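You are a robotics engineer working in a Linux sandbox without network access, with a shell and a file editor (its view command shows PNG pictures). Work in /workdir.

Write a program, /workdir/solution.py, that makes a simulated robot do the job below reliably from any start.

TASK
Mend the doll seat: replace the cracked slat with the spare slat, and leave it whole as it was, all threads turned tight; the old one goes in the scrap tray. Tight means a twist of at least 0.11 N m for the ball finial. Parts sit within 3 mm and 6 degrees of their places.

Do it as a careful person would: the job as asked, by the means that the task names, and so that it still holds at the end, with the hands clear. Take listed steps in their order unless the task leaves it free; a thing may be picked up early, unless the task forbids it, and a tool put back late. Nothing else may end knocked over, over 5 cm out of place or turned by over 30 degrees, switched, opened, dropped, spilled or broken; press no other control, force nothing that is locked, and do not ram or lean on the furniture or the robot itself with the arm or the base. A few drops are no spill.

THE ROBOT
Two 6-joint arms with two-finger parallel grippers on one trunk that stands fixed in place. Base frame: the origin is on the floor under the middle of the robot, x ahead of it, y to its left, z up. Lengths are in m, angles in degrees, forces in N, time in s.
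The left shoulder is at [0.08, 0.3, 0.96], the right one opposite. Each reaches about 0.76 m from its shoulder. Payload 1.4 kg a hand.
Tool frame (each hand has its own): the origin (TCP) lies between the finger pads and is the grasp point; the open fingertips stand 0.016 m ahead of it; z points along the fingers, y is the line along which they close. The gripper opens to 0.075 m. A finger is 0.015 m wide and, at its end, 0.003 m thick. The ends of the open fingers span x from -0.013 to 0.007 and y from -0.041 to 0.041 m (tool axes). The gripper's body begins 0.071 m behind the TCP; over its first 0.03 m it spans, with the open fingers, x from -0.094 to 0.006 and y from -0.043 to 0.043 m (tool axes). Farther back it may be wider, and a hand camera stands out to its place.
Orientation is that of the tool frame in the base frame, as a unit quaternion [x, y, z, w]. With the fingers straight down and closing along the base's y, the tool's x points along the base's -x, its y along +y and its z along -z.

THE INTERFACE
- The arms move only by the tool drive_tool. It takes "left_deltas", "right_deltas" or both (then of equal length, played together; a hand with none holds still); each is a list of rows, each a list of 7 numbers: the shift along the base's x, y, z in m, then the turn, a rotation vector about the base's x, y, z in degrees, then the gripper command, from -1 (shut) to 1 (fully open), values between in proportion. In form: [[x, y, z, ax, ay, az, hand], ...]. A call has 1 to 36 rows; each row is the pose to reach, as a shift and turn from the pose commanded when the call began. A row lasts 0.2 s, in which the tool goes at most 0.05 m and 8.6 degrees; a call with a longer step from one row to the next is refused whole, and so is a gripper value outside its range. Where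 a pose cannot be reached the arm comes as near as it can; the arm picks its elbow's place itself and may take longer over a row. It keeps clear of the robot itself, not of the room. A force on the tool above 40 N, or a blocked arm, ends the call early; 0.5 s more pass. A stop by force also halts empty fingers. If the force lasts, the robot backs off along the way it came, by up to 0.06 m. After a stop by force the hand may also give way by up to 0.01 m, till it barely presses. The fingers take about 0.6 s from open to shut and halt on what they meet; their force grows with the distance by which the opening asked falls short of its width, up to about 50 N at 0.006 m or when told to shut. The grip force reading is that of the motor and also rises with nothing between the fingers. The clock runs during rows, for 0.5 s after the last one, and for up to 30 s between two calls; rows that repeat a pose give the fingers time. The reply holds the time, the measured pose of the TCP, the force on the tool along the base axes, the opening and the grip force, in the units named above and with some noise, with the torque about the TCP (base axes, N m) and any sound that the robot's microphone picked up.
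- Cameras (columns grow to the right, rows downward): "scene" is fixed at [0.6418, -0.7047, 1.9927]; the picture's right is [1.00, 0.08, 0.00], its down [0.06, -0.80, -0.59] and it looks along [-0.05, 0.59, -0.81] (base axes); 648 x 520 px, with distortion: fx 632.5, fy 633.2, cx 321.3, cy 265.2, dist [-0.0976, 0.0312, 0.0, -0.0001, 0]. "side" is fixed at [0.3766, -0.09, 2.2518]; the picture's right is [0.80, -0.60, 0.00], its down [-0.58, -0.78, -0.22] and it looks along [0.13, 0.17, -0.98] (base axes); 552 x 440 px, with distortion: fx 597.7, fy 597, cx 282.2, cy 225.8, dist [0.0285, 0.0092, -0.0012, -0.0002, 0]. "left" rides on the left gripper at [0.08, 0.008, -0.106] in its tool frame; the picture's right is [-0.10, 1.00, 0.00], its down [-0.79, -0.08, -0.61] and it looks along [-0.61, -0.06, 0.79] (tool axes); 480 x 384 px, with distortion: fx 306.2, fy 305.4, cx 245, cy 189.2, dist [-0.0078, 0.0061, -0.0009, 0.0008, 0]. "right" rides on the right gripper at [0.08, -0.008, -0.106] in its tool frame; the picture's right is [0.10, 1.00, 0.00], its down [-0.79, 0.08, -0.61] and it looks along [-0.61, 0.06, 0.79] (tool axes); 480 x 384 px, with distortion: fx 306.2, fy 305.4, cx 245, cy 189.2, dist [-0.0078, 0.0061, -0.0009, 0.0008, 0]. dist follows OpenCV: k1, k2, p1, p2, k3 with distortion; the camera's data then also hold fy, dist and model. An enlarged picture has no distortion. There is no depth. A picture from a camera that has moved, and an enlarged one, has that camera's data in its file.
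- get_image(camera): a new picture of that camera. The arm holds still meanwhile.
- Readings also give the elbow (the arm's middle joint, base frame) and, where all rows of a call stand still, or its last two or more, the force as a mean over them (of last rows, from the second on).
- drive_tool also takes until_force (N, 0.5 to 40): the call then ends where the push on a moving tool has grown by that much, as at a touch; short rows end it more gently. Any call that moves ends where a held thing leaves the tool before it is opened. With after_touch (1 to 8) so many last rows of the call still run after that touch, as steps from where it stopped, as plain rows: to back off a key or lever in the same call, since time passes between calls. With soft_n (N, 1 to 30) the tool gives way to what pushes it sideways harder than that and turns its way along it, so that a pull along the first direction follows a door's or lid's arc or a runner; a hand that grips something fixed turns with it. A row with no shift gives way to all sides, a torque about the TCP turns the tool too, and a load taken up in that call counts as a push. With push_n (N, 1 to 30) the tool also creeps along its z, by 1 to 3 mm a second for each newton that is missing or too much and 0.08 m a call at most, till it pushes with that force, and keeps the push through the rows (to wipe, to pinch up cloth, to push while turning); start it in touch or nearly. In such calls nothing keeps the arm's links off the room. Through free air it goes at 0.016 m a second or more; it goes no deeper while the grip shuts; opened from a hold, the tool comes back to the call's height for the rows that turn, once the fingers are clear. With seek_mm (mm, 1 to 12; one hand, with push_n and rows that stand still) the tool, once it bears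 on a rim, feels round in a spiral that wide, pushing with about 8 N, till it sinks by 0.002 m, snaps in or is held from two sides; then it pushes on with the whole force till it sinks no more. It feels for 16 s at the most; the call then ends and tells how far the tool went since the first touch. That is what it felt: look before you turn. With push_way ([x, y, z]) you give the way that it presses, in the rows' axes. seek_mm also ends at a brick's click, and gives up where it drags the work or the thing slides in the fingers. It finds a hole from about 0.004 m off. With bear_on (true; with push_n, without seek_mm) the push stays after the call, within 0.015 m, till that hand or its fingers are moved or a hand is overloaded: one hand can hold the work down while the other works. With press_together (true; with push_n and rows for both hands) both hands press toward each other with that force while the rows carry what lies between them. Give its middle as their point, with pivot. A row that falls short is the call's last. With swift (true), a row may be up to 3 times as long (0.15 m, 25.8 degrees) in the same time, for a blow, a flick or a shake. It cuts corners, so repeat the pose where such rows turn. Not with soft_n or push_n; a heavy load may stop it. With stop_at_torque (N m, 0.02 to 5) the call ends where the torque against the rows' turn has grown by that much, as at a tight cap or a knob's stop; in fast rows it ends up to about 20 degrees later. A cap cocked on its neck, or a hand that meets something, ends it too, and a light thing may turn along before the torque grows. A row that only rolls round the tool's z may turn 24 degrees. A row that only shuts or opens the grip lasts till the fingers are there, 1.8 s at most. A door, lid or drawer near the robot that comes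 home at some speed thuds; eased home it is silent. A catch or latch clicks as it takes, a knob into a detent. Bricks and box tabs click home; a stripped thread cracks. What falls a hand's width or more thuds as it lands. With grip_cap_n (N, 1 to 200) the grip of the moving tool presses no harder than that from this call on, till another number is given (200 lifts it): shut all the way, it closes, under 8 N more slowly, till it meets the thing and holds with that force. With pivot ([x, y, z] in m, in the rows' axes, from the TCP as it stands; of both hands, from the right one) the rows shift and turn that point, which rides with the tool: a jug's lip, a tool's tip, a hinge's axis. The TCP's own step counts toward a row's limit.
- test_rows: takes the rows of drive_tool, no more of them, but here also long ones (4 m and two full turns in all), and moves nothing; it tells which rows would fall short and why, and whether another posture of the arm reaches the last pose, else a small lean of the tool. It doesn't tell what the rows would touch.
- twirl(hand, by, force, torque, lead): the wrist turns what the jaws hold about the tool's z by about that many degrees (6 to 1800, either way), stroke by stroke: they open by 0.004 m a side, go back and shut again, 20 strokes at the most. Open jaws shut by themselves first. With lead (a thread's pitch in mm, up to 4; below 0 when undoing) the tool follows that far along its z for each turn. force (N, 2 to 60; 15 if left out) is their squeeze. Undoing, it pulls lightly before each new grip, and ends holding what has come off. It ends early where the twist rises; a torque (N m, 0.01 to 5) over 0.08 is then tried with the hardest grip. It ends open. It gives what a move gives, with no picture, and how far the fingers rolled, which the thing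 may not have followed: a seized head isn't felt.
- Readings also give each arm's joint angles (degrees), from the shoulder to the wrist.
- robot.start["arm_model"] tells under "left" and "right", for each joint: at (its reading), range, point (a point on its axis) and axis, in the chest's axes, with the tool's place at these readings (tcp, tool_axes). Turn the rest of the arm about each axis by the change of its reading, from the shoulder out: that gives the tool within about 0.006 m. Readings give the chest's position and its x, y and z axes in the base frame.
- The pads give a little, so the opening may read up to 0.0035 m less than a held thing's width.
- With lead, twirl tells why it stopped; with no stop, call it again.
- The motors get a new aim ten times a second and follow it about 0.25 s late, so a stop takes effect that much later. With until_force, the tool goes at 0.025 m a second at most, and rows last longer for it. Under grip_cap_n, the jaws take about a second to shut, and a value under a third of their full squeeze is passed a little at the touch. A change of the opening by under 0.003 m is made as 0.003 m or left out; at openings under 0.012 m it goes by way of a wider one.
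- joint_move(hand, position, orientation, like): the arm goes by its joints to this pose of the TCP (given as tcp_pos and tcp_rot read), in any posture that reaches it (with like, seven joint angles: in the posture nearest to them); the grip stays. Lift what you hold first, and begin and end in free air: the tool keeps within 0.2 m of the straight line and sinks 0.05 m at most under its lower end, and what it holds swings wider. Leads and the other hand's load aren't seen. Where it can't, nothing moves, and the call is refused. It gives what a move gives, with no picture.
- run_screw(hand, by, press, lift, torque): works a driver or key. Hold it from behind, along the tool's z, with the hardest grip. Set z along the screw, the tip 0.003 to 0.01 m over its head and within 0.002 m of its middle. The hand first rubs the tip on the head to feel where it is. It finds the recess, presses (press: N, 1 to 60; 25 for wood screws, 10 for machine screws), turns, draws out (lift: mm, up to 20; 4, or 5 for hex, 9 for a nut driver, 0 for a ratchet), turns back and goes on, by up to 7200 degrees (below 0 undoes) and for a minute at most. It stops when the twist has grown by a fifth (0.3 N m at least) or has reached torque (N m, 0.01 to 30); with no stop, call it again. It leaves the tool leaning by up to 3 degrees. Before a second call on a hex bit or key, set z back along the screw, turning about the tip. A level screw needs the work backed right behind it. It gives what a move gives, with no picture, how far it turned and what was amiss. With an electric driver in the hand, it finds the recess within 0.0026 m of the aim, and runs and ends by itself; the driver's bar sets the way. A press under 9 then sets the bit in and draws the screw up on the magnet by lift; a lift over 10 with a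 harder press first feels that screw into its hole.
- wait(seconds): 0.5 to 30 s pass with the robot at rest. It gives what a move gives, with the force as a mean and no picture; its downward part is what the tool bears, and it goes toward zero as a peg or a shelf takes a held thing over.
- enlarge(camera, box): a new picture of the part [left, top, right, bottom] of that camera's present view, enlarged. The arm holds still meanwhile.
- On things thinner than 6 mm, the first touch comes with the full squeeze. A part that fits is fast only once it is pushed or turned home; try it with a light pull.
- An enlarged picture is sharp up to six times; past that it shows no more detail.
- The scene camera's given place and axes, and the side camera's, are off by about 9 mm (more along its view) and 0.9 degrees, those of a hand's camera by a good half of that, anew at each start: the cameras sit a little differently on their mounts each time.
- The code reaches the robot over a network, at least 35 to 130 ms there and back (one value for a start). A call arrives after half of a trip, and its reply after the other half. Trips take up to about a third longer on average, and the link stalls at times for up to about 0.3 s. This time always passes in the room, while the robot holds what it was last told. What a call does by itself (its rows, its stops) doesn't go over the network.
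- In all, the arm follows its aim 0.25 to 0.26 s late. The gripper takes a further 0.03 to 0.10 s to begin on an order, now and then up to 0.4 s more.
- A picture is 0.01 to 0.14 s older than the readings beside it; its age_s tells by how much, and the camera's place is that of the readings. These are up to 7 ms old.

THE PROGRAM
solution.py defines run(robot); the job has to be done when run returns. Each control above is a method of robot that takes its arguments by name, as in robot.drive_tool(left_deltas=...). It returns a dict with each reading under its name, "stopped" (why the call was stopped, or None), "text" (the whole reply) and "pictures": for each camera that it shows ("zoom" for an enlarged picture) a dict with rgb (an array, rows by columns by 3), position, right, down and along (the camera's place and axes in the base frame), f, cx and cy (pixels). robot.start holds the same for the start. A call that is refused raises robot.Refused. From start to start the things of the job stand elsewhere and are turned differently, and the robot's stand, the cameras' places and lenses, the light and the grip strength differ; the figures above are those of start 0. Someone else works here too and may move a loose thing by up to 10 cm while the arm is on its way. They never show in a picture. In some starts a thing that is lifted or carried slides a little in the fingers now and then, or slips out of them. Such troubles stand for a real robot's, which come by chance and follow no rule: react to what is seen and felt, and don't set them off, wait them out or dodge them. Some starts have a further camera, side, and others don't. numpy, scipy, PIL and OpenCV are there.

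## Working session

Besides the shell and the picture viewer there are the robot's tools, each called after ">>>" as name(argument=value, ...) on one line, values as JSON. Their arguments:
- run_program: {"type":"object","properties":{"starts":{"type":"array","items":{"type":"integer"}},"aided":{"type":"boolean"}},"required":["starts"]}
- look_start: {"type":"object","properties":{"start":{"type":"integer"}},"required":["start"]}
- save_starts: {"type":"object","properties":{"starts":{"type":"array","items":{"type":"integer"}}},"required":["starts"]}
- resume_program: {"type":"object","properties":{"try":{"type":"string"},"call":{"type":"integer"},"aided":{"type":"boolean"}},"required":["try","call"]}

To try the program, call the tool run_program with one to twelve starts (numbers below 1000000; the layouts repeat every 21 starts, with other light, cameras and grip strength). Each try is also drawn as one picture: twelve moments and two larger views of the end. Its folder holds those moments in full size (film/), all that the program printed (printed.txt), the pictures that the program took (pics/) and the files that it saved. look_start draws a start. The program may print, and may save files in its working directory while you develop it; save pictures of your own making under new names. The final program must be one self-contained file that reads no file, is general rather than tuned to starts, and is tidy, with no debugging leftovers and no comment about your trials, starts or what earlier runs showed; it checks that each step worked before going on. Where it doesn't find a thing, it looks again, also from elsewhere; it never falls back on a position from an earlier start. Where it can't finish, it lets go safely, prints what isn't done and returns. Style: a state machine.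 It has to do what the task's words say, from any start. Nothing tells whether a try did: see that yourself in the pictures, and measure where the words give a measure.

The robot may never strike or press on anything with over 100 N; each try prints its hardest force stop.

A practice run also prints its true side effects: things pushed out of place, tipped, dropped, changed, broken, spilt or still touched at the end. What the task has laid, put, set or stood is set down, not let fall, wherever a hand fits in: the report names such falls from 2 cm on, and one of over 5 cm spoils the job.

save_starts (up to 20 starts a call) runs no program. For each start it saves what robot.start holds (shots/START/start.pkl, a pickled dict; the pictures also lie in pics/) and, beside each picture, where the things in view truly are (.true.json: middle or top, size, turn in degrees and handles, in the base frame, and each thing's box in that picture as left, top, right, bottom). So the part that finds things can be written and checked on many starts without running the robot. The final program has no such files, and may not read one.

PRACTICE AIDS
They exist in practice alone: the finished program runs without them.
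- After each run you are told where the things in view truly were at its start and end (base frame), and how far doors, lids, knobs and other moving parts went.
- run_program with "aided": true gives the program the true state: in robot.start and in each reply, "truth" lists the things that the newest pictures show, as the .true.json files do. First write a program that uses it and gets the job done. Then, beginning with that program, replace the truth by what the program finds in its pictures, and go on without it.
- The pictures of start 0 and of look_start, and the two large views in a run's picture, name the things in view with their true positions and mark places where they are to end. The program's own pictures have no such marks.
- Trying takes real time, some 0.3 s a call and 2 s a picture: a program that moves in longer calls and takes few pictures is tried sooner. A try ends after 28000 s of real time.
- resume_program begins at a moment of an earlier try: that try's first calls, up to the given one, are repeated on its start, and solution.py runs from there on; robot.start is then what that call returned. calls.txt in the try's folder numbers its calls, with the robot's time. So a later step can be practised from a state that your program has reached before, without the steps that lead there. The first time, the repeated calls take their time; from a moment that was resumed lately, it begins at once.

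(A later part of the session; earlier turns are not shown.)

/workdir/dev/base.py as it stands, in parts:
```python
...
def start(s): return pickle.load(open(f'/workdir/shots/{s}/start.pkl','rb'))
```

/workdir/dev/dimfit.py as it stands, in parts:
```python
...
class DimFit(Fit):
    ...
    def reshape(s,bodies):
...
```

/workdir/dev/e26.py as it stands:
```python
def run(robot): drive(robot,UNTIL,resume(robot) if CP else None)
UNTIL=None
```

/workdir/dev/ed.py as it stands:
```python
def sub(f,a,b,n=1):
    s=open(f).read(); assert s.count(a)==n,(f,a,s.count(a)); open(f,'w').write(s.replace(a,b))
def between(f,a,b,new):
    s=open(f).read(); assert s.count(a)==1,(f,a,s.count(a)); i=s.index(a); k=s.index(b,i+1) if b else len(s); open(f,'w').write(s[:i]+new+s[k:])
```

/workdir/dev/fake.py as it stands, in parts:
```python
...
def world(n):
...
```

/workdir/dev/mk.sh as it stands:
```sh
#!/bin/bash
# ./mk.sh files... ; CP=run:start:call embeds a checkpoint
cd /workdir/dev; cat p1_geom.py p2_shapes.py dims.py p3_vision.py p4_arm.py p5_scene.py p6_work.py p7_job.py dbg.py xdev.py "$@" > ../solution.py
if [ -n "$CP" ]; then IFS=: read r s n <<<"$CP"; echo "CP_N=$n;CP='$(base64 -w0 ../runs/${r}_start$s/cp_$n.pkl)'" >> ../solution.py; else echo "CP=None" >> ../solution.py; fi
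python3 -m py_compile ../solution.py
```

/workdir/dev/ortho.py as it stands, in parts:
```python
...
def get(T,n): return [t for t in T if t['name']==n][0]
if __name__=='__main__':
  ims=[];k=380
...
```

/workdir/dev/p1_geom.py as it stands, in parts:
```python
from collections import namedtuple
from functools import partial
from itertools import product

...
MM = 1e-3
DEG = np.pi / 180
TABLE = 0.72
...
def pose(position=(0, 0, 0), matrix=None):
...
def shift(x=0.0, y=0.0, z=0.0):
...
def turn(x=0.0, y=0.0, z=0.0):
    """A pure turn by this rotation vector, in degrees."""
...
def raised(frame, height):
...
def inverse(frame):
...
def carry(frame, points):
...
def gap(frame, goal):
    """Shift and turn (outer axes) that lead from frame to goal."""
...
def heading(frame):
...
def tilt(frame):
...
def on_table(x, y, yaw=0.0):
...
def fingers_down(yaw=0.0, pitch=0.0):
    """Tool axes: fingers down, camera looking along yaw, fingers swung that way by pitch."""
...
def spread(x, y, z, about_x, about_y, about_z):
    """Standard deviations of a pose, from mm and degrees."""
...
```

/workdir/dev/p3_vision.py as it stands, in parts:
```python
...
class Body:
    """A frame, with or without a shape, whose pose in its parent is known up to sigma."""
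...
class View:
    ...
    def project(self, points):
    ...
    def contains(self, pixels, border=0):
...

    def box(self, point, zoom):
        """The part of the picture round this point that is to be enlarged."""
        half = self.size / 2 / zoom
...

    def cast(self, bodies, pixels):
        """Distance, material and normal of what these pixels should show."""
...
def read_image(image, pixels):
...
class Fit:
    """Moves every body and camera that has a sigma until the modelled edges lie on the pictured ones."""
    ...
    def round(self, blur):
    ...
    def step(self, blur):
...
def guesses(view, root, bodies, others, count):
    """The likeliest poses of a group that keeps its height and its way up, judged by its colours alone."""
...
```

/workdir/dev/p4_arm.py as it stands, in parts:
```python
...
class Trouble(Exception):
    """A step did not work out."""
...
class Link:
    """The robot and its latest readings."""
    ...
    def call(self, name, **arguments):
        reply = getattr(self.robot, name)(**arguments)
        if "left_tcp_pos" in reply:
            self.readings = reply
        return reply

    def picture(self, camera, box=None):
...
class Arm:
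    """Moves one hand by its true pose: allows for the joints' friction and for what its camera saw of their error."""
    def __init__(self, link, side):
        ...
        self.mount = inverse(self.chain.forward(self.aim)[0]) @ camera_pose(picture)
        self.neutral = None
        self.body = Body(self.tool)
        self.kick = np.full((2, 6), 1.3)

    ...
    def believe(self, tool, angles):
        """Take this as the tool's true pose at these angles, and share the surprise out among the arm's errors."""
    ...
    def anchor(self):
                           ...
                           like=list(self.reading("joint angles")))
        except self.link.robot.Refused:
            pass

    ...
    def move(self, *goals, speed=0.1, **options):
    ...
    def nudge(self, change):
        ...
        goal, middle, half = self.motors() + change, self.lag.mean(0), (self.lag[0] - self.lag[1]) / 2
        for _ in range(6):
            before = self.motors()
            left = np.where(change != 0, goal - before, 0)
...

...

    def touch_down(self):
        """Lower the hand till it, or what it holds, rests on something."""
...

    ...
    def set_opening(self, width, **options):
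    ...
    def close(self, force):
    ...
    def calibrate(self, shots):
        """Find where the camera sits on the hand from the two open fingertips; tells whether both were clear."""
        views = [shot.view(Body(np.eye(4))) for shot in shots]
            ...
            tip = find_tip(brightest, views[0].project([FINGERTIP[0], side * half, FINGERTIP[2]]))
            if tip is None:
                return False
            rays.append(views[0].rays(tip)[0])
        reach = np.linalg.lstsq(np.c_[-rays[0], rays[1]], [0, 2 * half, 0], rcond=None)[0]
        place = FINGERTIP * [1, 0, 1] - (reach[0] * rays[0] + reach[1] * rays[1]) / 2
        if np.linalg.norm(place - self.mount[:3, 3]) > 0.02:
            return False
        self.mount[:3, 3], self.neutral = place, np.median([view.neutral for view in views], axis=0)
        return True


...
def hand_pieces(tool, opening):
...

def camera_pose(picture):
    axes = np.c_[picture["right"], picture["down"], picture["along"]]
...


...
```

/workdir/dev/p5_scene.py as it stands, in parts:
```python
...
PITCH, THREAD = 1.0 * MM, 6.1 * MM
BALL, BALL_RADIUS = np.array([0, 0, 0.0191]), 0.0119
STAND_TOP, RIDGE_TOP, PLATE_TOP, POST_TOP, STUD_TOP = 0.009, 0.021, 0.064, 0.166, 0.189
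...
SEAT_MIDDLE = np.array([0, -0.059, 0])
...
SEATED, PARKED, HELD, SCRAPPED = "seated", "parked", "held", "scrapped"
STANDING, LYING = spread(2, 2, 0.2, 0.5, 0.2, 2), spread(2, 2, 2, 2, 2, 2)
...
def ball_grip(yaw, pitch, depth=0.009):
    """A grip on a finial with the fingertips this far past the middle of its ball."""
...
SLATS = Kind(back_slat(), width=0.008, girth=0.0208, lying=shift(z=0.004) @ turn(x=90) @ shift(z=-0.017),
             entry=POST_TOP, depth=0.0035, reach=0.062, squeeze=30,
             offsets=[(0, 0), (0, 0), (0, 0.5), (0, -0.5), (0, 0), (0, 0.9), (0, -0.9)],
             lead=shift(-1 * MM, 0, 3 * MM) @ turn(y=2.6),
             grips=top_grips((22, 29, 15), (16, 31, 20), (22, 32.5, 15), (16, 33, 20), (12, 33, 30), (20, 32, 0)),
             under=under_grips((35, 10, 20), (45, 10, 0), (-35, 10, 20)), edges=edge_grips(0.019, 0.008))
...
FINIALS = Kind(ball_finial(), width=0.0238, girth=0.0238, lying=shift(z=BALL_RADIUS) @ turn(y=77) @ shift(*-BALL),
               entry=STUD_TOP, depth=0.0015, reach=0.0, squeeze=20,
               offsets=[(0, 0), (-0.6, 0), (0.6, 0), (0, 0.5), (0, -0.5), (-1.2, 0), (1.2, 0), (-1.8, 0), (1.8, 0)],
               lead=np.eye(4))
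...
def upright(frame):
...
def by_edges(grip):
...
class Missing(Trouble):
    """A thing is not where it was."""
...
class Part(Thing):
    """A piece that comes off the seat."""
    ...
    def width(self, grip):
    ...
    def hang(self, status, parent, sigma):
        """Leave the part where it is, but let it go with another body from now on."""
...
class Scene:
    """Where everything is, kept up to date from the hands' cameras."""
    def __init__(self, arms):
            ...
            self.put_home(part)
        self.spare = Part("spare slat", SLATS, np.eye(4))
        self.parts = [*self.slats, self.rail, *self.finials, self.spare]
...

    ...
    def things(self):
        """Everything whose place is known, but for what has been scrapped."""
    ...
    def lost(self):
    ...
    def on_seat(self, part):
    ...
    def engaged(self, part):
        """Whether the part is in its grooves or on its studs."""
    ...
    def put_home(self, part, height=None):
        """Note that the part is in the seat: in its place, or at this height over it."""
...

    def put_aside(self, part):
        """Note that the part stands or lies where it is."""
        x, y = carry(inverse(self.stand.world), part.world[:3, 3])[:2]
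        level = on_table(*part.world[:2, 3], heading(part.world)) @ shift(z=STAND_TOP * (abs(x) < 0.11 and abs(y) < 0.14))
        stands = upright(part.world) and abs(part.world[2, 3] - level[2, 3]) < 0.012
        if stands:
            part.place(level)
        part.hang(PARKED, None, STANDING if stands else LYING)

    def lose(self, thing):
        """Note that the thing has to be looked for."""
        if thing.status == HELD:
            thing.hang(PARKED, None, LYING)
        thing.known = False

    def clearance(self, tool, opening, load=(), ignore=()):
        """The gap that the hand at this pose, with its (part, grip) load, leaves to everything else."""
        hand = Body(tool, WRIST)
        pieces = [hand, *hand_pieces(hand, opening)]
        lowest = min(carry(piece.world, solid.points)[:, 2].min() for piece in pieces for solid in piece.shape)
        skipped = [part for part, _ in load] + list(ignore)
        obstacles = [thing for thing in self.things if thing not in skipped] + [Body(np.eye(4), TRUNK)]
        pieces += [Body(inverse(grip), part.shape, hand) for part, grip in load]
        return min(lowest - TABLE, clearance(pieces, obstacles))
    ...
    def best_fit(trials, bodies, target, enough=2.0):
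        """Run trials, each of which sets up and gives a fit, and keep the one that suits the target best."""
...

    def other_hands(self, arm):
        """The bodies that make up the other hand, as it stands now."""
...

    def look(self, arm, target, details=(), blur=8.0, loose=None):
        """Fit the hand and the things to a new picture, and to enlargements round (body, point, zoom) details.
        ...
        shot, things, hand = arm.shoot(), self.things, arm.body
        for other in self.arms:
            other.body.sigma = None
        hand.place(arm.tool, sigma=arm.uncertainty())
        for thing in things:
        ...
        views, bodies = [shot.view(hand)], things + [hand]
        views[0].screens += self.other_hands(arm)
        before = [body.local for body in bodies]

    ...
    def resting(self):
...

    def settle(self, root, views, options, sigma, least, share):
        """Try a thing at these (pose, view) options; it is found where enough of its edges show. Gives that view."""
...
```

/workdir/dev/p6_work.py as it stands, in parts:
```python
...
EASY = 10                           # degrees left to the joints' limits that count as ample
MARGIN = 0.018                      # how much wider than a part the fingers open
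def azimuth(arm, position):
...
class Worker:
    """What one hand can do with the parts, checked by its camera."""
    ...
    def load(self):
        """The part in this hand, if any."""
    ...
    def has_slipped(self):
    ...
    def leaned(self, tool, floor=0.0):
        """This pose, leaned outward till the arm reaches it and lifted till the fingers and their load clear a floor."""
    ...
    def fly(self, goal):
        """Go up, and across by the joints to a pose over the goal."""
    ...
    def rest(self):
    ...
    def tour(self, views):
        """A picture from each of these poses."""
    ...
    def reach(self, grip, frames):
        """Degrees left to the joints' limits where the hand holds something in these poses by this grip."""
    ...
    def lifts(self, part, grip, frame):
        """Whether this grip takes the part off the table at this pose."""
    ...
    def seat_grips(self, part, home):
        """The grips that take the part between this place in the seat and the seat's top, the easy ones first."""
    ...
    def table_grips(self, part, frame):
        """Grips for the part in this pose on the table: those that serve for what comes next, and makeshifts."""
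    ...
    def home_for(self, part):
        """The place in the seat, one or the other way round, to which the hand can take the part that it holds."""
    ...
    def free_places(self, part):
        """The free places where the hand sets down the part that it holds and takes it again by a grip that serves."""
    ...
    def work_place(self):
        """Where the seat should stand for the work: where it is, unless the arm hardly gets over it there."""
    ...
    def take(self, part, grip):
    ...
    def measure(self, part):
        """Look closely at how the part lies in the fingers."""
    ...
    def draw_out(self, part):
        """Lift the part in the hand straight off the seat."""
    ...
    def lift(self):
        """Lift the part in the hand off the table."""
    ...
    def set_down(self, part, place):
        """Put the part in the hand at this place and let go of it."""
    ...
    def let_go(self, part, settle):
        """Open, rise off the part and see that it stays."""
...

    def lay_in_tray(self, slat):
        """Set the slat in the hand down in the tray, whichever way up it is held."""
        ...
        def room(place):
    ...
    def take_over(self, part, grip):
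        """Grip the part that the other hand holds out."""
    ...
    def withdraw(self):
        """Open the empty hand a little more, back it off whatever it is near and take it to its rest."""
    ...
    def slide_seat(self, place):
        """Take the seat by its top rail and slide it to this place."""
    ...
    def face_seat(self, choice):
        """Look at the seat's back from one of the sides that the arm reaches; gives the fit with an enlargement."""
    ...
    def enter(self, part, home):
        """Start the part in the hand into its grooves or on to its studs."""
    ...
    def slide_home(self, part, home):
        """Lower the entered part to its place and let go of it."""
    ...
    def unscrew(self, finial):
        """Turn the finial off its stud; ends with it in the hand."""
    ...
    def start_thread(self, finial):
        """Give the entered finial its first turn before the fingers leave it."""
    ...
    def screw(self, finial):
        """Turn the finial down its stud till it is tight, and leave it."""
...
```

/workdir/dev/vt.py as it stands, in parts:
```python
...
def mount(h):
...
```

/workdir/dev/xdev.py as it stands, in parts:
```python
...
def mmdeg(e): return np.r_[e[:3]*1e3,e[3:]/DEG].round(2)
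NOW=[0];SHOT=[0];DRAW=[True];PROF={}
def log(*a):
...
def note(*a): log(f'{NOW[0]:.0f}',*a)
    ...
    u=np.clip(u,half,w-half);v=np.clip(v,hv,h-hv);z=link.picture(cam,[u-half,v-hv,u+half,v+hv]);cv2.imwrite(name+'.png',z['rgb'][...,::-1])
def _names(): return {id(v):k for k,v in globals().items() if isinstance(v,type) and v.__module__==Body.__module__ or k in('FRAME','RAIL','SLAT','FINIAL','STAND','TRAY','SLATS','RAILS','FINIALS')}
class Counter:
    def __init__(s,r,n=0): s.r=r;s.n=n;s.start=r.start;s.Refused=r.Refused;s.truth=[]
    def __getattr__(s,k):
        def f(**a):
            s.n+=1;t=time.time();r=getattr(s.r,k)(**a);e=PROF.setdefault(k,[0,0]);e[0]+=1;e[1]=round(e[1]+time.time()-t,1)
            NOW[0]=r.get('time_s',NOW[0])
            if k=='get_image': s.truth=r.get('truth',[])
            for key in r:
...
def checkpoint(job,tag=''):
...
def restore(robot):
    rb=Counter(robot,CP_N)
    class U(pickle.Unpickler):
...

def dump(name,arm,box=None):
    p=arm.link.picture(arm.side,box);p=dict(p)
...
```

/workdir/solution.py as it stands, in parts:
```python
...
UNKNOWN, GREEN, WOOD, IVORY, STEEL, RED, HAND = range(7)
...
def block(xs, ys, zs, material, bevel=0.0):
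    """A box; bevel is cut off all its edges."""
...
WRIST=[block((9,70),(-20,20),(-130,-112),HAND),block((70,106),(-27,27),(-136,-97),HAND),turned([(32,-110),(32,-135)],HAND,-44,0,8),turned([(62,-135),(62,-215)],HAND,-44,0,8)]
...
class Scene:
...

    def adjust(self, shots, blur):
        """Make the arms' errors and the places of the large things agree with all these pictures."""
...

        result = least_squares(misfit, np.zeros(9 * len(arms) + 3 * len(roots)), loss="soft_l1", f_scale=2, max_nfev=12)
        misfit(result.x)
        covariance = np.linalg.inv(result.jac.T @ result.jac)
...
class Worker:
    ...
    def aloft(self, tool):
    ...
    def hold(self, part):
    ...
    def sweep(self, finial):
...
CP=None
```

```bash
cd /workdir/dev; python3 - <<'E'
from ed import *
old=open('old5/p5_scene.py').read()
adjust=old[old.index('    def adjust(self'):old.index('    def clearance(self')].rstrip()+'\n'
adjust=adjust.replace('''        result = least_squares(misfit, np.zeros(9 * len(arms) + 3 * len(roots)), loss="soft_l1", f_scale=2, max_nfev=12)
''','''        unknowns = np.zeros(9 * len(arms) + 3 * len(roots))
        result = least_squares(misfit, unknowns, loss="soft_l1", f_scale=2, max_nfev=12)
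''')
between('p5_scene.py','    def settle(self',None,'''    def settle(self, root, views, options, sigma, least, share, jointly=False):
        """Try a thing at these (pose, view) options; gives the best fit, if enough of the thing's edges show in it."""
        group, usual = self.group(root), root.sigma
        shown = group + self.resting()
        bodies = shown + [view.camera.parent for view in views]
        before = [body.local for body in bodies]

        def trial(frame, view):
            root.place(frame, sigma=sigma)
            if not jointly:
                return Fit([view], shown, 16.0)
            Fit([view], shown, 8.0)
            seen_in = [other for other in views if other is view or other.shows(root.world[:3, 3])]
            return Fit(seen_in, shown, 9.0)

        fit, found, expected = self.best_fit([partial(trial, *option) for option in options], bodies, group)
        note("find", root.name, found, expected, len(fit.views), (root.world[:3, 3] * 1e3).round(), round(tilt(root.world)), round(heading(root.world)))  # dev
        root.known = found >= max(least, share * expected)
        if not root.known:
            for body, local in zip(bodies, before):
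                body.local = local
        root.place(root.local, sigma=usual)
        return fit if root.known else None

    def likely(self, root, views, rests, count):
        """The (pose, view) options that suit the colours best, for a thing that rests like one of these frames."""
        options, others, last = [], self.resting(), root.local
        for root.local in rests:
            options += [(*guess, view) for view in views for guess in guesses(view, root, self.group(root), others, 3)]
        root.local = last
        return [option[1:] for option in sorted(options, key=lambda option: -option[0])[:count]]

    def find(self, thing, shots):
        """Search these pictures for the seat, the stand or the tray; tells whether it is there."""
        views = self.views(shots)
        options = self.likely(thing, views, [on_table(0, 0)], 8)
        fit = self.settle(thing, views, options, spread(25, 25, 0.1, 0.1, 0.1, 12), 50, 0.6)
        if fit:
            shot = shots[views.index(fit.views[0])]
            shot.arm.believe(fit.views[0].camera.parent.world, shot.angles)
        return thing.known

    def find_part(self, part, shots):
        """Search these pictures for a part that is back in the seat, or stands or lies somewhere."""
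        views = self.views(shots)
        if self.find_in_seat(part, views):
            return True
        if part.kind is FINIALS:
            options = self.ball_options(views)
        else:
            floors = [on_table(0, 0) @ shift(z=height) for height in (0, STAND_TOP, RIDGE_TOP, PLATE_TOP)]
            options = self.likely(part, views, floors[:2], 4)
            options += self.likely(part, views, [floor @ part.kind.lying for floor in floors[:1] + floors[2:]], 6)
        others = [other for other in self.resting() if other in self.parts]
        options = [(frame, view) for frame, view in options if clearance([Body(frame, part.shape)], others) > -3 * MM]
        if options and self.settle(part, views, options, spread(8, 8, 8, 8, 8, 8), 20, 0.6, jointly=True):
            self.put_aside(part)
        return part.known

    def find_in_seat(self, part, views):
        if any(other.status == SEATED and other.home is part.home for other in self.parts):
            return False
        home = self.seat.world @ part.home
        rises = [THREAD] if part.kind is FINIALS else [0, part.kind.entry - part.home[2, 3]]
        nearest = min(views, key=lambda view: np.linalg.norm(view.project(home[:3, 3]) - view.middle))
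        options = [(raised(home, rise), nearest) for rise in rises]
        if self.settle(part, views, options, spread(1, 1, 4, 1, 2, 1), 20, 0.7, jointly=True):
            self.put_home(part, max(part.home[2, 3], self.on_seat(part)[2, 3]))
            if part.kind is FINIALS:
                part.undone, part.tight = THREAD, False
        return part.known

    def ball_options(self, views):
        """(pose, view) options for a finial that stands or lies where these pictures show something round."""
        balls = [(*guess, view) for view in views for floor in (STAND_TOP / 2, PLATE_TOP)
                 for guess in ball_guesses(view, self.resting(), BALL_RADIUS, TABLE + floor + BALL_RADIUS, 2)]
        rests = [np.eye(4)] + [turn(z=yaw) @ pose(matrix=FINIALS.lying[:3, :3]) for yaw in range(0, 360, 60)]
        return [(shift(*ball) @ rest @ shift(*-BALL), view)
                for _, ball, view in sorted(balls, key=lambda ball: -ball[0])[:4] for rest in rests]

'''+adjust)
sub('p5_scene.py','Part("spare slat", SLATS, np.eye(4))','Part("spare slat", SLATS, self.slats[0].home)')
sub('p3_vision.py','''    def box(self, point, zoom):''','''    def shows(self, point):
        return bool(self.contains(self.project(point)))

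    def box(self, point, zoom):''')
open('p3_vision.py','a').write('''

def ball_guesses(view, others, radius, height, count):
    """The likeliest places of a pale ball with its middle at this height, judged by its round outline."""
    pixels = np.stack(np.meshgrid(*[np.arange(6, size - 6, 2) for size in view.size]), -1)
    rays, eye = view.rays(pixels.reshape(-1, 2)).reshape(*pixels.shape[:2], 3), view.camera.world[:3, 3]
    middles = eye + rays * (height - eye[2]) / np.minimum(rays[..., 2:], -0.3)
    across = np.cross(rays, view.camera.world[:3, 1])
    across /= np.linalg.norm(across, axis=2, keepdims=True)
    image, steps, pale = np.log(cv2.GaussianBlur(view.rgb, (0, 0), 0.8) + 10), [], []
    for angle in np.arange(16) * np.pi / 8:
        out = radius * (np.cos(angle) * across + np.sin(angle) * np.cross(rays, across))
        inner, outer = view.project(middles + 0.8 * out), view.project(middles + 1.2 * out)
        steps.append(np.linalg.norm(read_image(image, inner) - read_image(image, outer), axis=2))
        pale.append(read_image(view.maps[IVORY], inner))
    known = view.cast(others, pixels[::2, ::2].reshape(-1, 2))[1].reshape(pixels[::2, ::2].shape[:2])
    hidden = cv2.dilate(np.isin(known, (IVORY, HAND)).astype(np.float32), np.ones((3, 3)))
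    scores = np.percentile(steps, 25, axis=0) * np.mean(pale, axis=0) * (1 - cv2.resize(hidden, pixels.shape[1::-1]))
    found = []
    for _ in range(count):
        row, column = np.unravel_index(scores.argmax(), scores.shape)
        found.append((float(scores[row, column]), middles[row, column]))
        scores[np.linalg.norm(middles - middles[row, column], axis=2) < 2 * radius] = -1
    return found


def blemish(view, slat):
    """How strongly a line across the slat's face stands out."""
    side = np.sign(carry(inverse(slat.world), view.camera.world[:3, 3])[1])
    x, z = np.meshgrid(np.arange(-0.05, 0.05, 0.0005), np.arange(0.011, 0.023, 0.0005))
    points = carry(slat.world, np.dstack([x, np.full_like(x, side * 0.004), z]))
    face = np.log(read_image(cv2.GaussianBlur(view.rgb, (0, 0), 1.2), view.project(points)) + 10)
    unevenness = np.linalg.norm(face - median_filter(face, (1, 25, 1)), axis=2)
    return float(np.median(unevenness.max(1)))
''')
sub('p1_geom.py','from collections import namedtuple\n','from collections import Counter, namedtuple\nfrom dataclasses import dataclass\n')
sub('p1_geom.py','import product','import islice, product')
sub('p4_arm.py','''        reply = getattr(self.robot, name)(**arguments)
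''','''        try:
            reply = getattr(self.robot, name)(**arguments)
        except self.robot.Refused as refusal:
            raise Trouble(f"{name} was refused: {refusal}") from refusal
''')
sub('p4_arm.py','''        except self.link.robot.Refused:
            pass''','''        except Trouble as trouble:
            print(trouble)''')
sub('p4_arm.py','''        self.neutral = None
        self.body''','''        self.neutral, self.calibrated = None, False
        self.body''')
sub('p4_arm.py','''two open fingertips; tells whether both were clear."""''','''two open fingertips, if both show clearly."""''')
sub('p4_arm.py','''            if tip is None:
                return False
            rays''','''            if tip is None:
                return
            rays''')
sub('p4_arm.py','''        if np.linalg.norm(place - self.mount[:3, 3]) > 0.02:
            return False
        self.mount[:3, 3], self.neutral = place, np.median([view.neutral for view in views], axis=0)
        return True
''','''        if np.linalg.norm(place - self.mount[:3, 3]) < 0.02:
            self.mount[:3, 3], self.neutral = place, np.median([view.neutral for view in views], axis=0)
            self.calibrated = True
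''')
E
cat > p7_job.py <<'E'


# ---------------------------------------------------------------- the job

# Where the hands look from: bearing and distance from the shoulder, height, heading of the camera.
LEFT_VIEWS = [(40, 0.34, 0.98, 0), (45, 0.33, 1.02, -95), (20, 0.28, 1.03, -55), (-20, 0.27, 1.03, 0),
              (-15, 0.30, 1.02, 95), (20, 0.36, 1.02, 110)]
MORE_LEFT_VIEWS = [(55, 0.40, 1.03, 40), (30, 0.50, 1.05, -70), (5, 0.42, 1.05, 10), (-20, 0.50, 1.05, 80),
                   (-35, 0.38, 1.03, -20), (-30, 0.33, 1.0, -130)]
RIGHT_VIEWS = [(30, 0.42, 1.0, 10), (20, 0.36, 1.0, 0), (35, 0.42, 1.0, 30), (15, 0.38, 1.0, 50)]
MORE_RIGHT_VIEWS = [(5, 0.42, 1.05, -10), (40, 0.48, 1.05, 70), (45, 0.48, 1.05, -20)]
LEFT_REST, RIGHT_REST = (40, 0.34, 1.0, 0), (0, 0.3, 1.0, 0)
MOST_FAILURES, MOST_VISITS = 4, 12


def pick(options, choice):
    """One of the first few options, another for each new attempt; None if there are none."""
    options = list(islice(options, choice + 1))
    return options[choice % len(options)] if options else None


class Job:
    """The state machine: what is known of the parts decides which state comes next."""

    def __init__(self, robot):
        self.link = Link(robot)
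        self.scene = Scene([Arm(self.link, side) for side in ("left", "right")])
        self.left, self.right = (Worker(arm, self.scene, rest) for arm, rest in zip(self.scene.arms, (LEFT_REST, RIGHT_REST)))
        self.cracked = self.seat_place = None
        self.upset = self.inspected = False
        self.failures, self.visits, self.attempt = Counter(), Counter(), 0

    def run(self):
        while (step := self.next_step()) and self.failures[step] < MOST_FAILURES and self.visits[step] < MOST_VISITS:
            if stop_here(self, step): return  # dev
            self.perform(step)
        if step:
            self.give_up()
        left_over = self.left_over()
        print("Not done: " + "; ".join(left_over) if left_over else "Done: the seat is mended.")

    def perform(self, step):
        """Go through one state; trouble in it leads to recover, and then to another attempt."""
        state, *arguments = step
        self.attempt = self.failures[step]
        self.visits[step] += 1
        try:
            state(*arguments)
            del self.failures[step]
        except (Trouble, np.linalg.LinAlgError) as trouble:
            print(f"{state.__name__}: {trouble}")
            log("TROUBLE", NOW[0], state.__name__, repr(trouble)[:150], [f.name for f in traceback.extract_tb(trouble.__traceback__)][1:])  # dev
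            self.failures[step] += 1
            self.upset = True
            if isinstance(trouble, Missing) and trouble.thing.status != HELD:
                self.scene.lose(trouble.thing)

    def next_step(self):
        """The state that is due, with the part that it is about; None once all is done."""
        scene = self.scene
        if self.upset:
            return self.recover,
        if scene.lost:
            return self.search, scene.lost[0]
        if self.cracked is None:
            return self.find_crack,
        for worker in (self.left, self.right):
            if worker.load:
                return self.state_for_load(worker), worker.load
        if scene.work_place is None:
            return self.draw_near,
        if self.cracked.status != SCRAPPED:
            for part in [*self.in_the_way(), self.cracked]:
                if part.status == SEATED:
                    return self.remove, part
            return self.fetch, self.cracked
        for part in [scene.spare, *self.in_the_way()[::-1]]:
            if part.status == PARKED:
                return self.fetch, part
            if part.kind is FINIALS and not part.tight:
                return self.tighten, part
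            if part.kind is not FINIALS and not part.at_home and scene.finials[-1].status != SEATED:
                return self.remove, part
        if self.displaced():
            return self.put_back,
        return None if self.inspected else (self.inspect,)

    def state_for_load(self, worker):
        """What is to be done with the part in this hand."""
        part = worker.load
        if worker is self.right:
            return self.scrap if part is self.cracked else self.hand_over
        if part.kind is not FINIALS and by_edges(part.grip):
            return self.hand_over if part.grip[2, 1] > 0 else self.park
        if part is self.cracked:
            return self.hand_over
        return self.fit if self.cracked.status == SCRAPPED and worker.home_for(part) is not None else self.park

    def in_the_way(self):
        """The parts that must come off before the cracked slat, in that order."""
        scene = self.scene
        return [*scene.finials, scene.rail, *scene.slats[:scene.slats.index(self.cracked):-1]]

    def displaced(self):
        """Whether the seat stands well off the place where it was found."""
        miss = gap(self.scene.seat.world @ shift(*SEAT_MIDDLE), self.seat_place @ shift(*SEAT_MIDDLE))
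        return np.linalg.norm(miss[:2]) > 0.028 or abs(miss[5]) > 16 * DEG

    def left_over(self):
        """What is not done, in words."""
        if self.cracked is None:
            return ["the cracked slat has not been found, so the seat is as it was"]
        parts = [part for part in self.scene.parts if part is not self.cracked]
        return (["the cracked slat is not in the scrap tray"] * (self.cracked.status != SCRAPPED)
                + [f"the {part.name} is not in its place" for part in parts if not part.at_home]
                + [f"the {part.name} is not tight" for part in parts if not part.tight]
                + ["the seat is not back where it stood"] * bool(self.displaced()))

    # ---- states

    def search(self, _):
        """Look over the table with both hands for whatever has no known place; from more sides on a new attempt."""
        scene, first = self.scene, self.seat_place is None
        more = self.attempt > 0 or not first
        left = self.left.tour(LEFT_VIEWS + MORE_LEFT_VIEWS * more)
        self.left.rest()
        right = self.right.tour(RIGHT_VIEWS + MORE_RIGHT_VIEWS * (self.attempt > 0))
        self.right.rest()
        dumpshots(self, left + right)  # dev
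        for shots in (left, right):
            if first and not shots[0].arm.calibrated:
                shots[0].arm.calibrate(shots)
        seat_was, seat_lost = scene.seat.world, not scene.seat.known
        for thing, shots in ((scene.stand, left), (scene.seat, left), (scene.tray, right)):
            if not thing.known and not scene.find(thing, shots if first and not more else left + right):
                raise Missing(thing)
        if scene.stand.world[:2, 1] @ (scene.stand.world[:2, 3] - self.left.arm.chain.points[0][:2]) < 0:
            scene.stand.place(scene.stand.local @ turn(z=180), sigma=scene.stand.sigma)
        if first:
            for blur in (20.0, 10.0):
                scene.adjust(left + right, blur)
            scene.finials.sort(key=lambda part: np.linalg.norm(part.world[:3, 3] - self.left.arm.chain.points[0]))
            self.seat_place = scene.seat.world
        elif seat_lost and np.linalg.norm(gap(seat_was, scene.seat.world)[:3]) > 0.02:
            self.seat_place, scene.work_place = scene.seat.world, None
        for part in scene.lost:
            if not scene.find_part(part, left + right):
                raise Missing(part)

    def find_crack(self):
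        """See which slat has a line across its face."""
        scene = self.scene
        view = self.left.face_seat(self.attempt).views[-1]
        scores = [blemish(view, slat) for slat in scene.slats]
        note("crack", np.array(scores))  # dev
        if max(scores) < (3 - 0.4 * self.attempt) * sorted(scores)[-2]:
            raise Trouble("no slat is plainly cracked")
        self.cracked = scene.slats[int(np.argmax(scores))]
        self.cracked.name, scene.spare.home = "cracked slat", self.cracked.home

    def draw_near(self):
        """Bring the seat within easy reach."""
        scene = self.scene
        place = self.left.work_place()
        if scene.rail.at_home and not np.allclose(place, scene.seat.world):
            self.left.slide_seat(place)
        scene.work_place = scene.seat.world

    def remove(self, part):
        """Take a part off the seat."""
        if part.kind is FINIALS:
            self.left.unscrew(part)
        else:
            grip = pick(self.left.seat_grips(part, part.home), self.attempt)
            if grip is None:
                raise Trouble(f"the {part.name} is out of reach")
            self.left.take(part, grip)
        self.left.draw_out(part)

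    def park(self, part):
        """Set the part in the left hand aside."""
        place = pick(self.left.free_places(part), 3 * self.attempt)
        if place is None:
            raise Trouble(f"there is no room for the {part.name}")
        note("place", mmdeg(gap(np.eye(4), inverse(self.scene.stand.world) @ place)))  # dev
        self.left.set_down(part, place)

    def fetch(self, part):
        """Pick a part up from the table, by a grip that serves for the next step if there is one."""
        left, right, frame = self.left, self.right, part.world
        good, makeshift = left.table_grips(part, frame)
        options = [*product([left], good), *product([left], makeshift)]
        if part.kind is not FINIALS and not upright(frame):
            options = [*product([right], good + makeshift * (part is self.cracked)), *options]
        elif part is self.cracked:
            options = [*product([right], part.kind.grips), *options]
        option = pick((option for option in options if option[0].lifts(part, option[1], frame)), self.attempt)
        if option is None:
            raise Trouble(f"the {part.name} is out of reach")
        worker, grip = option
        note("fetch by", worker.arm.side, mmdeg(gap(fingers_down(), grip)))  # dev
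        if worker is right:
            left.rest()
        worker.take(part, grip)
        worker.lift()

    def fit(self, part):
        """Put the part in the left hand into the seat."""
        home = self.left.home_for(part)
        self.left.enter(part, home)
        if part.kind is FINIALS:
            self.left.start_thread(part)
        else:
            self.left.slide_home(part, home)

    def tighten(self, finial):
        self.left.screw(finial)

    def hand_over(self, part):
        """Pass a slat or the rail, held flat between the shoulders, to the other hand."""
        giver, taker = (self.left, self.right) if self.left.load else (self.right, self.left)
        giver.focus = part
        giver.fly(self.meeting(part, giver, taker)[0] @ part.grip)
        giver.measure(part)
        taker.take_over(part, self.meeting(part, giver, taker)[1])
        giver.withdraw()
        taker.measure(part)

    def meeting(self, part, giver, taker):
        """A pose of the part, over the table if that can be, and a grip on it for the hand that takes it."""
        grips = part.kind.under if taker is self.right else sum(giver_grips(taker, part), [])
        hand = hand_bodies(part.grip, part.width(part.grip) + 2 * MARGIN)
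        grips = [grip for grip in grips if clearance(hand_bodies(grip, part.width(grip) + 2 * MARGIN), hand) > 6 * MM]
        between = (self.scene.seat.world[:2, 3] + self.scene.tray.world[:2, 3]) / 2
        spots = [share * between + (1 - share) * np.array([0.4, 0]) for share in (0.7, 0.35, 0)]
        frames = [shift(*spot, 1.1) @ turn(z=yaw) @ turn(x=-90) @ turn(z=sense)
                  for spot in spots for yaw in (0, 15, -15) for sense in (0, 180)]

        def ease(option):
            frame, grip = option
            return min(EASY, giver.arm.room(frame @ part.grip), taker.arm.room(frame @ grip),
                       taker.arm.room(frame @ grip @ shift(z=-0.08)))

        options = [(frame, grip) for grip in grips for frame in frames]
        best = next((option for option in options if ease(option) >= EASY), None) or max(options, key=ease, default=None)
        if best is None or ease(best) < 3:
            raise Trouble(f"the hands find no way to pass the {part.name}")
        return best

    def scrap(self, slat):
        """Set the cracked slat down in the tray."""
        self.right.lay_in_tray(slat)
        self.right.rest()

    def put_back(self):
        """Slide the seat back to where it was found."""
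        self.left.slide_seat(self.seat_place)

    def inspect(self):
        """See that every part is down in its place, and take the hands clear."""
        parts = self.scene.group(self.scene.seat)[1:]
        for part in parts:
            part.place(part.home, part.parent, spread(1, 1, 3, 1, 1, 1))
        self.left.face_seat(self.attempt)
        note("inspect", [(part.name, mmdeg(gap(part.home, part.local))[2]) for part in parts])  # dev
        self.left.rest()
        self.inspected = True

    def recover(self):
        """After trouble: see what the hands still hold, and get them clear of the seat and of each other."""
        scene = self.scene
        for worker in (self.left, self.right):
            if worker.load:
                worker.arm.close(worker.load.kind.squeeze)
                if worker.has_slipped():
                    scene.lose(worker.load)
            if not worker.load:
                worker.withdraw()
        part = self.left.load
        if part and scene.engaged(part):
            self.left.focus = scene.seat
            if self.attempt < 2:
                self.left.measure(part)
                self.left.draw_out(part)
            else:
                self.left.let_go(part, partial(scene.put_home, height=scene.on_seat(part)[2, 3]))
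        self.upset = False

    def give_up(self):
        """Set down whatever the hands hold and take them clear."""
        for worker, state in ((self.left, self.park), (self.right, self.scrap)):
            self.perform((self.recover,))
            for last_resort in (state, worker.lower_and_open):
                if worker.load:
                    self.perform((last_resort, worker.load))
        self.perform((self.recover,))


def run(robot):
    Job(robot).run()
E
python3 - <<'E'
from ed import *
sub('p7_job.py','sum(giver_grips(taker, part), [])','taker.table_grips(part, np.eye(4))[0] + part.kind.grips')
sub('p4_arm.py','''def camera_pose(picture):''','''def hand_bodies(frame, opening):
    """A whole hand with its tool at this pose; the first body stands for the tool."""
    tool = Body(frame, WRIST)
    return [tool, *hand_pieces(tool, opening)]


def camera_pose(picture):''')
sub('p5_scene.py','''        hand = Body(tool, WRIST)
        pieces = [hand, *hand_pieces(hand, opening)]
''','''        pieces = hand_bodies(tool, opening)
''')
sub('p5_scene.py','part.shape, hand) for part, grip in load]','part.shape, pieces[0]) for part, grip in load]')
between('p5_scene.py','    def other_hands(self','    def look(self','')
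sub('p5_scene.py','''        views[0].screens += self.other_hands(arm)
''','''        for other in self.arms:
            views[0].screens += [] if other is arm else hand_bodies(other.tool, other.opening)
''')
sub('p6_work.py','''    def lay_in_tray(self''','''    def lower_and_open(self, part):
        """Put the part down on the nearest thing under a spot beside the seat, without looking."""
        arm, scene = self.arm, self.scene
        spot = carry(scene.stand.world, [0, 0.2, 0]) if arm.side == "left" else scene.tray.world[:3, 3]
        above = pose(spot, (turn(z=azimuth(arm, spot) + 180 - heading(arm.tool)) @ arm.tool)[:3, :3])
        self.fly(above)
        arm.move(self.leaned(above, TABLE + 0.045), speed=0.05)
        arm.touch_down(12)
        arm.set_opening(arm.opening + MARGIN)
        scene.lose(part)

    def lay_in_tray(self''')
sub('p6_work.py','Put the part down on the nearest thing under a spot beside the seat, without looking.','Put the part down beside the stand, or in the tray, by touch alone.')
sub('p4_arm.py','def touch_down(self):','def touch_down(self, steps=6):')
sub('p4_arm.py','''        for _ in range(6):
            height = self.tool''','''        for _ in range(steps):
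            height = self.tool''')
# dev harness
s=open('xdev.py').read()
s=s.replace('class Counter:','class Wrap:').replace('Counter(robot','Wrap(robot')
s=s.replace("or k in('FRAME','RAIL','SLAT','FINIAL','STAND','TRAY','SLATS','RAILS','FINIALS')}","or k in('FRAME','STAND','TRAY','SLATS','RAILS','FINIALS')}")
s=s.replace("s.n+=1;t=time.time();r=getattr(s.r,k)(**a);","s.n+=1;t=time.time();drop=k=='drive_tool' and inject(a);r=getattr(s.r,k)(**a)\n            if drop: r=dict(r,stopped='the held thing left the tool (injected)')\n            ")
s=s[:s.index('def dump(name')]+'''
JOB=[None];STEP=['',0];DROPS=[];UNTIL=None
def inject(a):
    j=JOB[0]
    if not j or not DROPS: return False
    for w in (j.left,j.right):
        rows=a.get(w.arm.side+'_deltas')
        if rows and w.load and len(rows)>=4 and np.linalg.norm(rows[-1][:3])>.01 and rows[0][6]<-.99:
            STEP[1]+=1
            for d in DROPS:
                if d[0] in STEP[0] and d[1]==STEP[1]:
                    DROPS.remove(d);k=min(max(1,int(len(rows)*d[2])),28);op=2*(w.arm.opening+.012)/.075-1
                    a[w.arm.side+'_deltas']=rows[:k]+[rows[k-1][:6]+[op]]*4+[rows[k-1][:6]+[-1.0]]*3
                    log('DROP',d,w.load.name,(w.arm.tool[:3,3]*1e3).round(),(np.array(rows[k-1][:3])*1e3).round());return True
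    return False
def dumpshots(job,shots):
    rb=job.link.robot;T={}
    for t in rb.seen: T[(t['name'],*np.round(np.array(t['centre'])*200))]=t
    checkpoint(job,'shots')
    pickle.dump(([(s.arm.side,s.angles,s.opening,dict(s.picture)) for s in shots],list(T.values())),open(f'shots_{rb.n}.pkl','wb'))
    if job.seat_place is not None: log('      truth',*[(t['name'][:7],*(np.array(t['centre'])*1e3).round().astype(int).tolist(),t['yaw'],t['tilt']) for t in T.values() if t['centre'][2]<.8 and t['tilt']>5])
def stop_here(job,step):
    tag=step[0].__name__+' '+' '.join(getattr(a,'name','') for a in step[1:])
    if UNTIL and UNTIL in tag: return True
    JOB[0]=job;STEP[:]=tag,0;job.link.robot.seen=[];checkpoint(job,tag)
def drive(robot,until=None,job=None):
    global UNTIL
    UNTIL=until or UNTIL
    j=job or (restore(robot) if CP else Job(Wrap(robot)))
    try: j.run()
    except Exception as e:
        log('EXC',traceback.format_exc()[-1500:]);print('EXC',repr(e)[:200])
        return None
    checkpoint(j,'end');log(PROF);return j
'''
s=s.replace("s.truth=[]\n","s.truth=[];s.seen=[]\n").replace("s.truth=r.get('truth',[])","s.truth=r.get('truth',[]);s.seen+=[t for t in s.truth if 'centre' in t]")
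open('xdev.py','w').write(s)
open('e26.py','w').write("def run(robot): drive(robot)\n")
E
./mk.sh e26.py && python3 -m pyflakes ../solution.py 2>/dev/null | head -20; cat fake.py | head -60
```

```text
# offline planning check on all layouts
import sys,pickle
exec(open('/workdir/solution.py').read())
def note(*a): pass
from ortho import things,get
class Fake:
    class Refused(Exception): pass
    def __init__(s,n): s.start=pickle.load(open(f'/workdir/shots/{n}/start.pkl','rb'))
def world(n):
    rb=Fake(n);link=Link(rb);A=[Arm(link,'left'),Arm(link,'right')];sc=Scene(A);W=Worker(A[0],sc);R=Worker(A[1],sc);T=things(n)
    for b,k in((sc.seat,'top rail'),(sc.stand,'slat stand'),(sc.tray,'scrap')):
        t=get(T,k);b.place(on_table(*t.get('centre',t.get('top'))[:2],t['yaw']),None,b.sigma);b.known=True
    sc.spare.place(sc.stand.world@shift(0,-.03,.009));sc.spare.known=True
    W.arm.permits=lambda tools:all(W.arm.room(t)>2 and np.hypot(t[0,3]-.06,t[1,3]-.3)>(.19 if azimuth(W.arm,t[:3,3])<35 else .225) for t in tools)
    R.arm.permits=lambda tools:True
    return sc,W,R
```

```bash
cd /workdir/dev; python3 - <<'E'
from ed import *
between('p5_scene.py','    def put_aside(self','    def lose(self','''    def put_aside(self, part):
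        """Note that the part stands or lies where it is."""
        frame = part.world
        x, y = carry(inverse(self.stand.world), frame[:3, 3])[:2]
        level = on_table(*frame[:2, 3], heading(frame)) @ shift(z=STAND_TOP * (abs(x) < 0.11 and abs(y) < 0.14))
        stands = upright(frame) and abs(frame[2, 3] - level[2, 3]) < 0.012
        if stands:
            part.place(level)
        elif part.kind is FINIALS and not upright(frame):
            axis = turn(z=np.arctan2(frame[1, 2], frame[0, 2]) / DEG) @ turn(y=tilt(frame))
            part.place(shift(*carry(frame, BALL)) @ axis @ shift(*-BALL))
        part.hang(PARKED, None, STANDING if stands else LYING)

''')
E
./mk.sh e26.py
cat > t31.py <<'E'
import sys,pickle,time
exec(open('/workdir/solution.py').read())
def note(*a): pass
def log(*a): pass
from ortho import things,get
class Fake:
    class Refused(Exception): pass
    def __init__(s,n): s.start=pickle.load(open(f'/workdir/shots/{n}/start.pkl','rb'))
def permits(arm,tools):
    sg=1 if arm.side=='left' else -1
    return all(arm.room(t)>2 and np.hypot(t[0,3]-.06,t[1,3]-.3*sg)>(.19 if sg*azimuth(arm,t[:3,3])<35 else .225) for t in tools)
Arm.permits=permits
def take(w,part,grip): w.arm.body.place(part.world@grip);w.hold(part)
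def set_down(w,part,place): w.aloft(place@part.grip);part.place(place);w.scene.put_aside(part)
def fly(w,goal): w.aloft(goal);w.arm.body.place(goal)
def home(w,part,h=None): w.scene.put_home(part);part.tight=True
def unscrew(w,f): p,a,b=w.sweep(f);assert b-a>=30;take(w,f,ball_grip(b-heading(f.world),p))
def slide(w,place): w.scene.seat.place(place)
def tray(w,s): s.hang(SCRAPPED,None,None)
nop=lambda *a,**k:None
for k,f in dict(take=take,take_over=take,set_down=set_down,fly=fly,slide_home=home,start_thread=home,unscrew=unscrew,slide_seat=slide,lay_in_tray=tray,lift=nop,measure=nop,withdraw=nop,rest=nop,enter=nop,draw_out=nop,face_seat=nop).items(): setattr(Worker,k,f)
def world(n,crack):
    j=Job(Fake(n));sc=j.scene;T=things(n)
    for b,k in((sc.seat,'top rail'),(sc.stand,'slat stand'),(sc.tray,'scrap')):
        t=get(T,k);b.place(on_table(*t.get('centre',t.get('top'))[:2],t['yaw']),None,b.sigma);b.known=True
    sc.spare.place(sc.stand.world@shift(0,-.03,.009));sc.spare.known=True;j.seat_place=sc.seat.world
    sc.finials.sort(key=lambda part: np.linalg.norm(part.world[:3, 3] - j.left.arm.chain.points[0]))
    j.cracked=sc.slats[crack];sc.spare.home=j.cracked.home;return j
def short(st): return st[0].__name__[:4]+''.join(':'+''.join(w[0] for w in a.name.split()) for a in st[1:])
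def play(n,crack,rng=None,verbose=False):
    j=world(n,crack);sc=j.scene;seq=[];when=rng.integers(0,12) if rng else -1;k=0;what=None
    while (st:=j.next_step()) and len(seq)<70:
        if j.left.load:
            if k==when:
                p=j.left.load
                for _ in range(99):
                    c=sc.seat.world[:2,3]*(u:=rng.random())+(1-u)*carry(sc.stand.world,[0,.2,0])[:2]+rng.normal(0,.06,2)
                    F=on_table(*c,rng.uniform(0,360))@p.kind.lying
                    if clearance([Body(F,p.shape)],[t for t in sc.things if t is not p])>.003 and clearance([Body(F,p.shape)],[Body(sc.seat.world,[block((-82,82),(-131,13),(0,60),WOOD)])])>0: break
                p.place(F);sc.put_aside(p);seq=['DROP'];what=p.name,c.round(2),round(np.hypot(c[0]-.06,c[1]-.3),2),round(1e3*clearance([p],[t for t in sc.things if t is not p],.1));k+=1;continue
            k+=1
        seq.append(short(st))
        try: st[0](*st[1:])
        except Trouble as e: return False,what,seq,e
    return st is None,what,seq,None
if __name__=='__main__':
  if sys.argv[1]=='plain':
    for n in range(21):
        t=time.time();ok,_,seq,e=play(n,0);print(n,ok,len(seq),e,round(time.time()-t),seq[-3:] if not ok else '',flush=True)
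  else:
    for i in range(int(sys.argv[1]),int(sys.argv[2])):
        rng=np.random.default_rng(i);ok,what,seq,e=play(i%21,0,rng);print(i,ok,what,' '.join(seq[1:7]),e or '',flush=True)
E
(timeout 560 python3 t31.py plain > /tmp/a.txt 2>&1 & timeout 560 python3 t31.py 0 40 > /tmp/b.txt 2>&1; wait); cat /tmp/a.txt /tmp/b.txt | cut -c1-200
```

```text
Traceback (most recent call last):
  File "/workdir/dev/t31.py", line 49, in <module>
    t=time.time();ok,_,seq,e=play(n,0);print(n,ok,len(seq),e,round(time.time()-t),seq[-3:] if not ok else '',flush=True)
                             ~~~~^^^^^
  File "/workdir/dev/t31.py", line 43, in play
    try: st[0](*st[1:])
         ~~~~~^^^^^^^^^
  File "<string>", line 2177, in park
  File "<string>", line 2013, in pick
  File "<string>", line 1601, in free_places
  File "<string>", line 1588, in places
TypeError: can't multiply sequence by non-int of type 'numpy.bool'
Traceback (most recent call last):
  File "/workdir/dev/t31.py", line 52, in <module>
    rng=np.random.default_rng(i);ok,what,seq,e=play(i%21,0,rng);print(i,ok,what,' '.join(seq[1:7]),e or '',flush=True)
                                               ~~~~^^^^^^^^^^^^
  File "/workdir/dev/t31.py", line 43, in play
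    try: st[0](*st[1:])
         ~~~~~^^^^^^^^^
  File "<string>", line 2177, in park
  File "<string>", line 2013, in pick
  File "<string>", line 1601, in free_places
  File "<string>", line 1588, in places
TypeError: can't multiply sequence by non-int of type 'numpy.bool'
```

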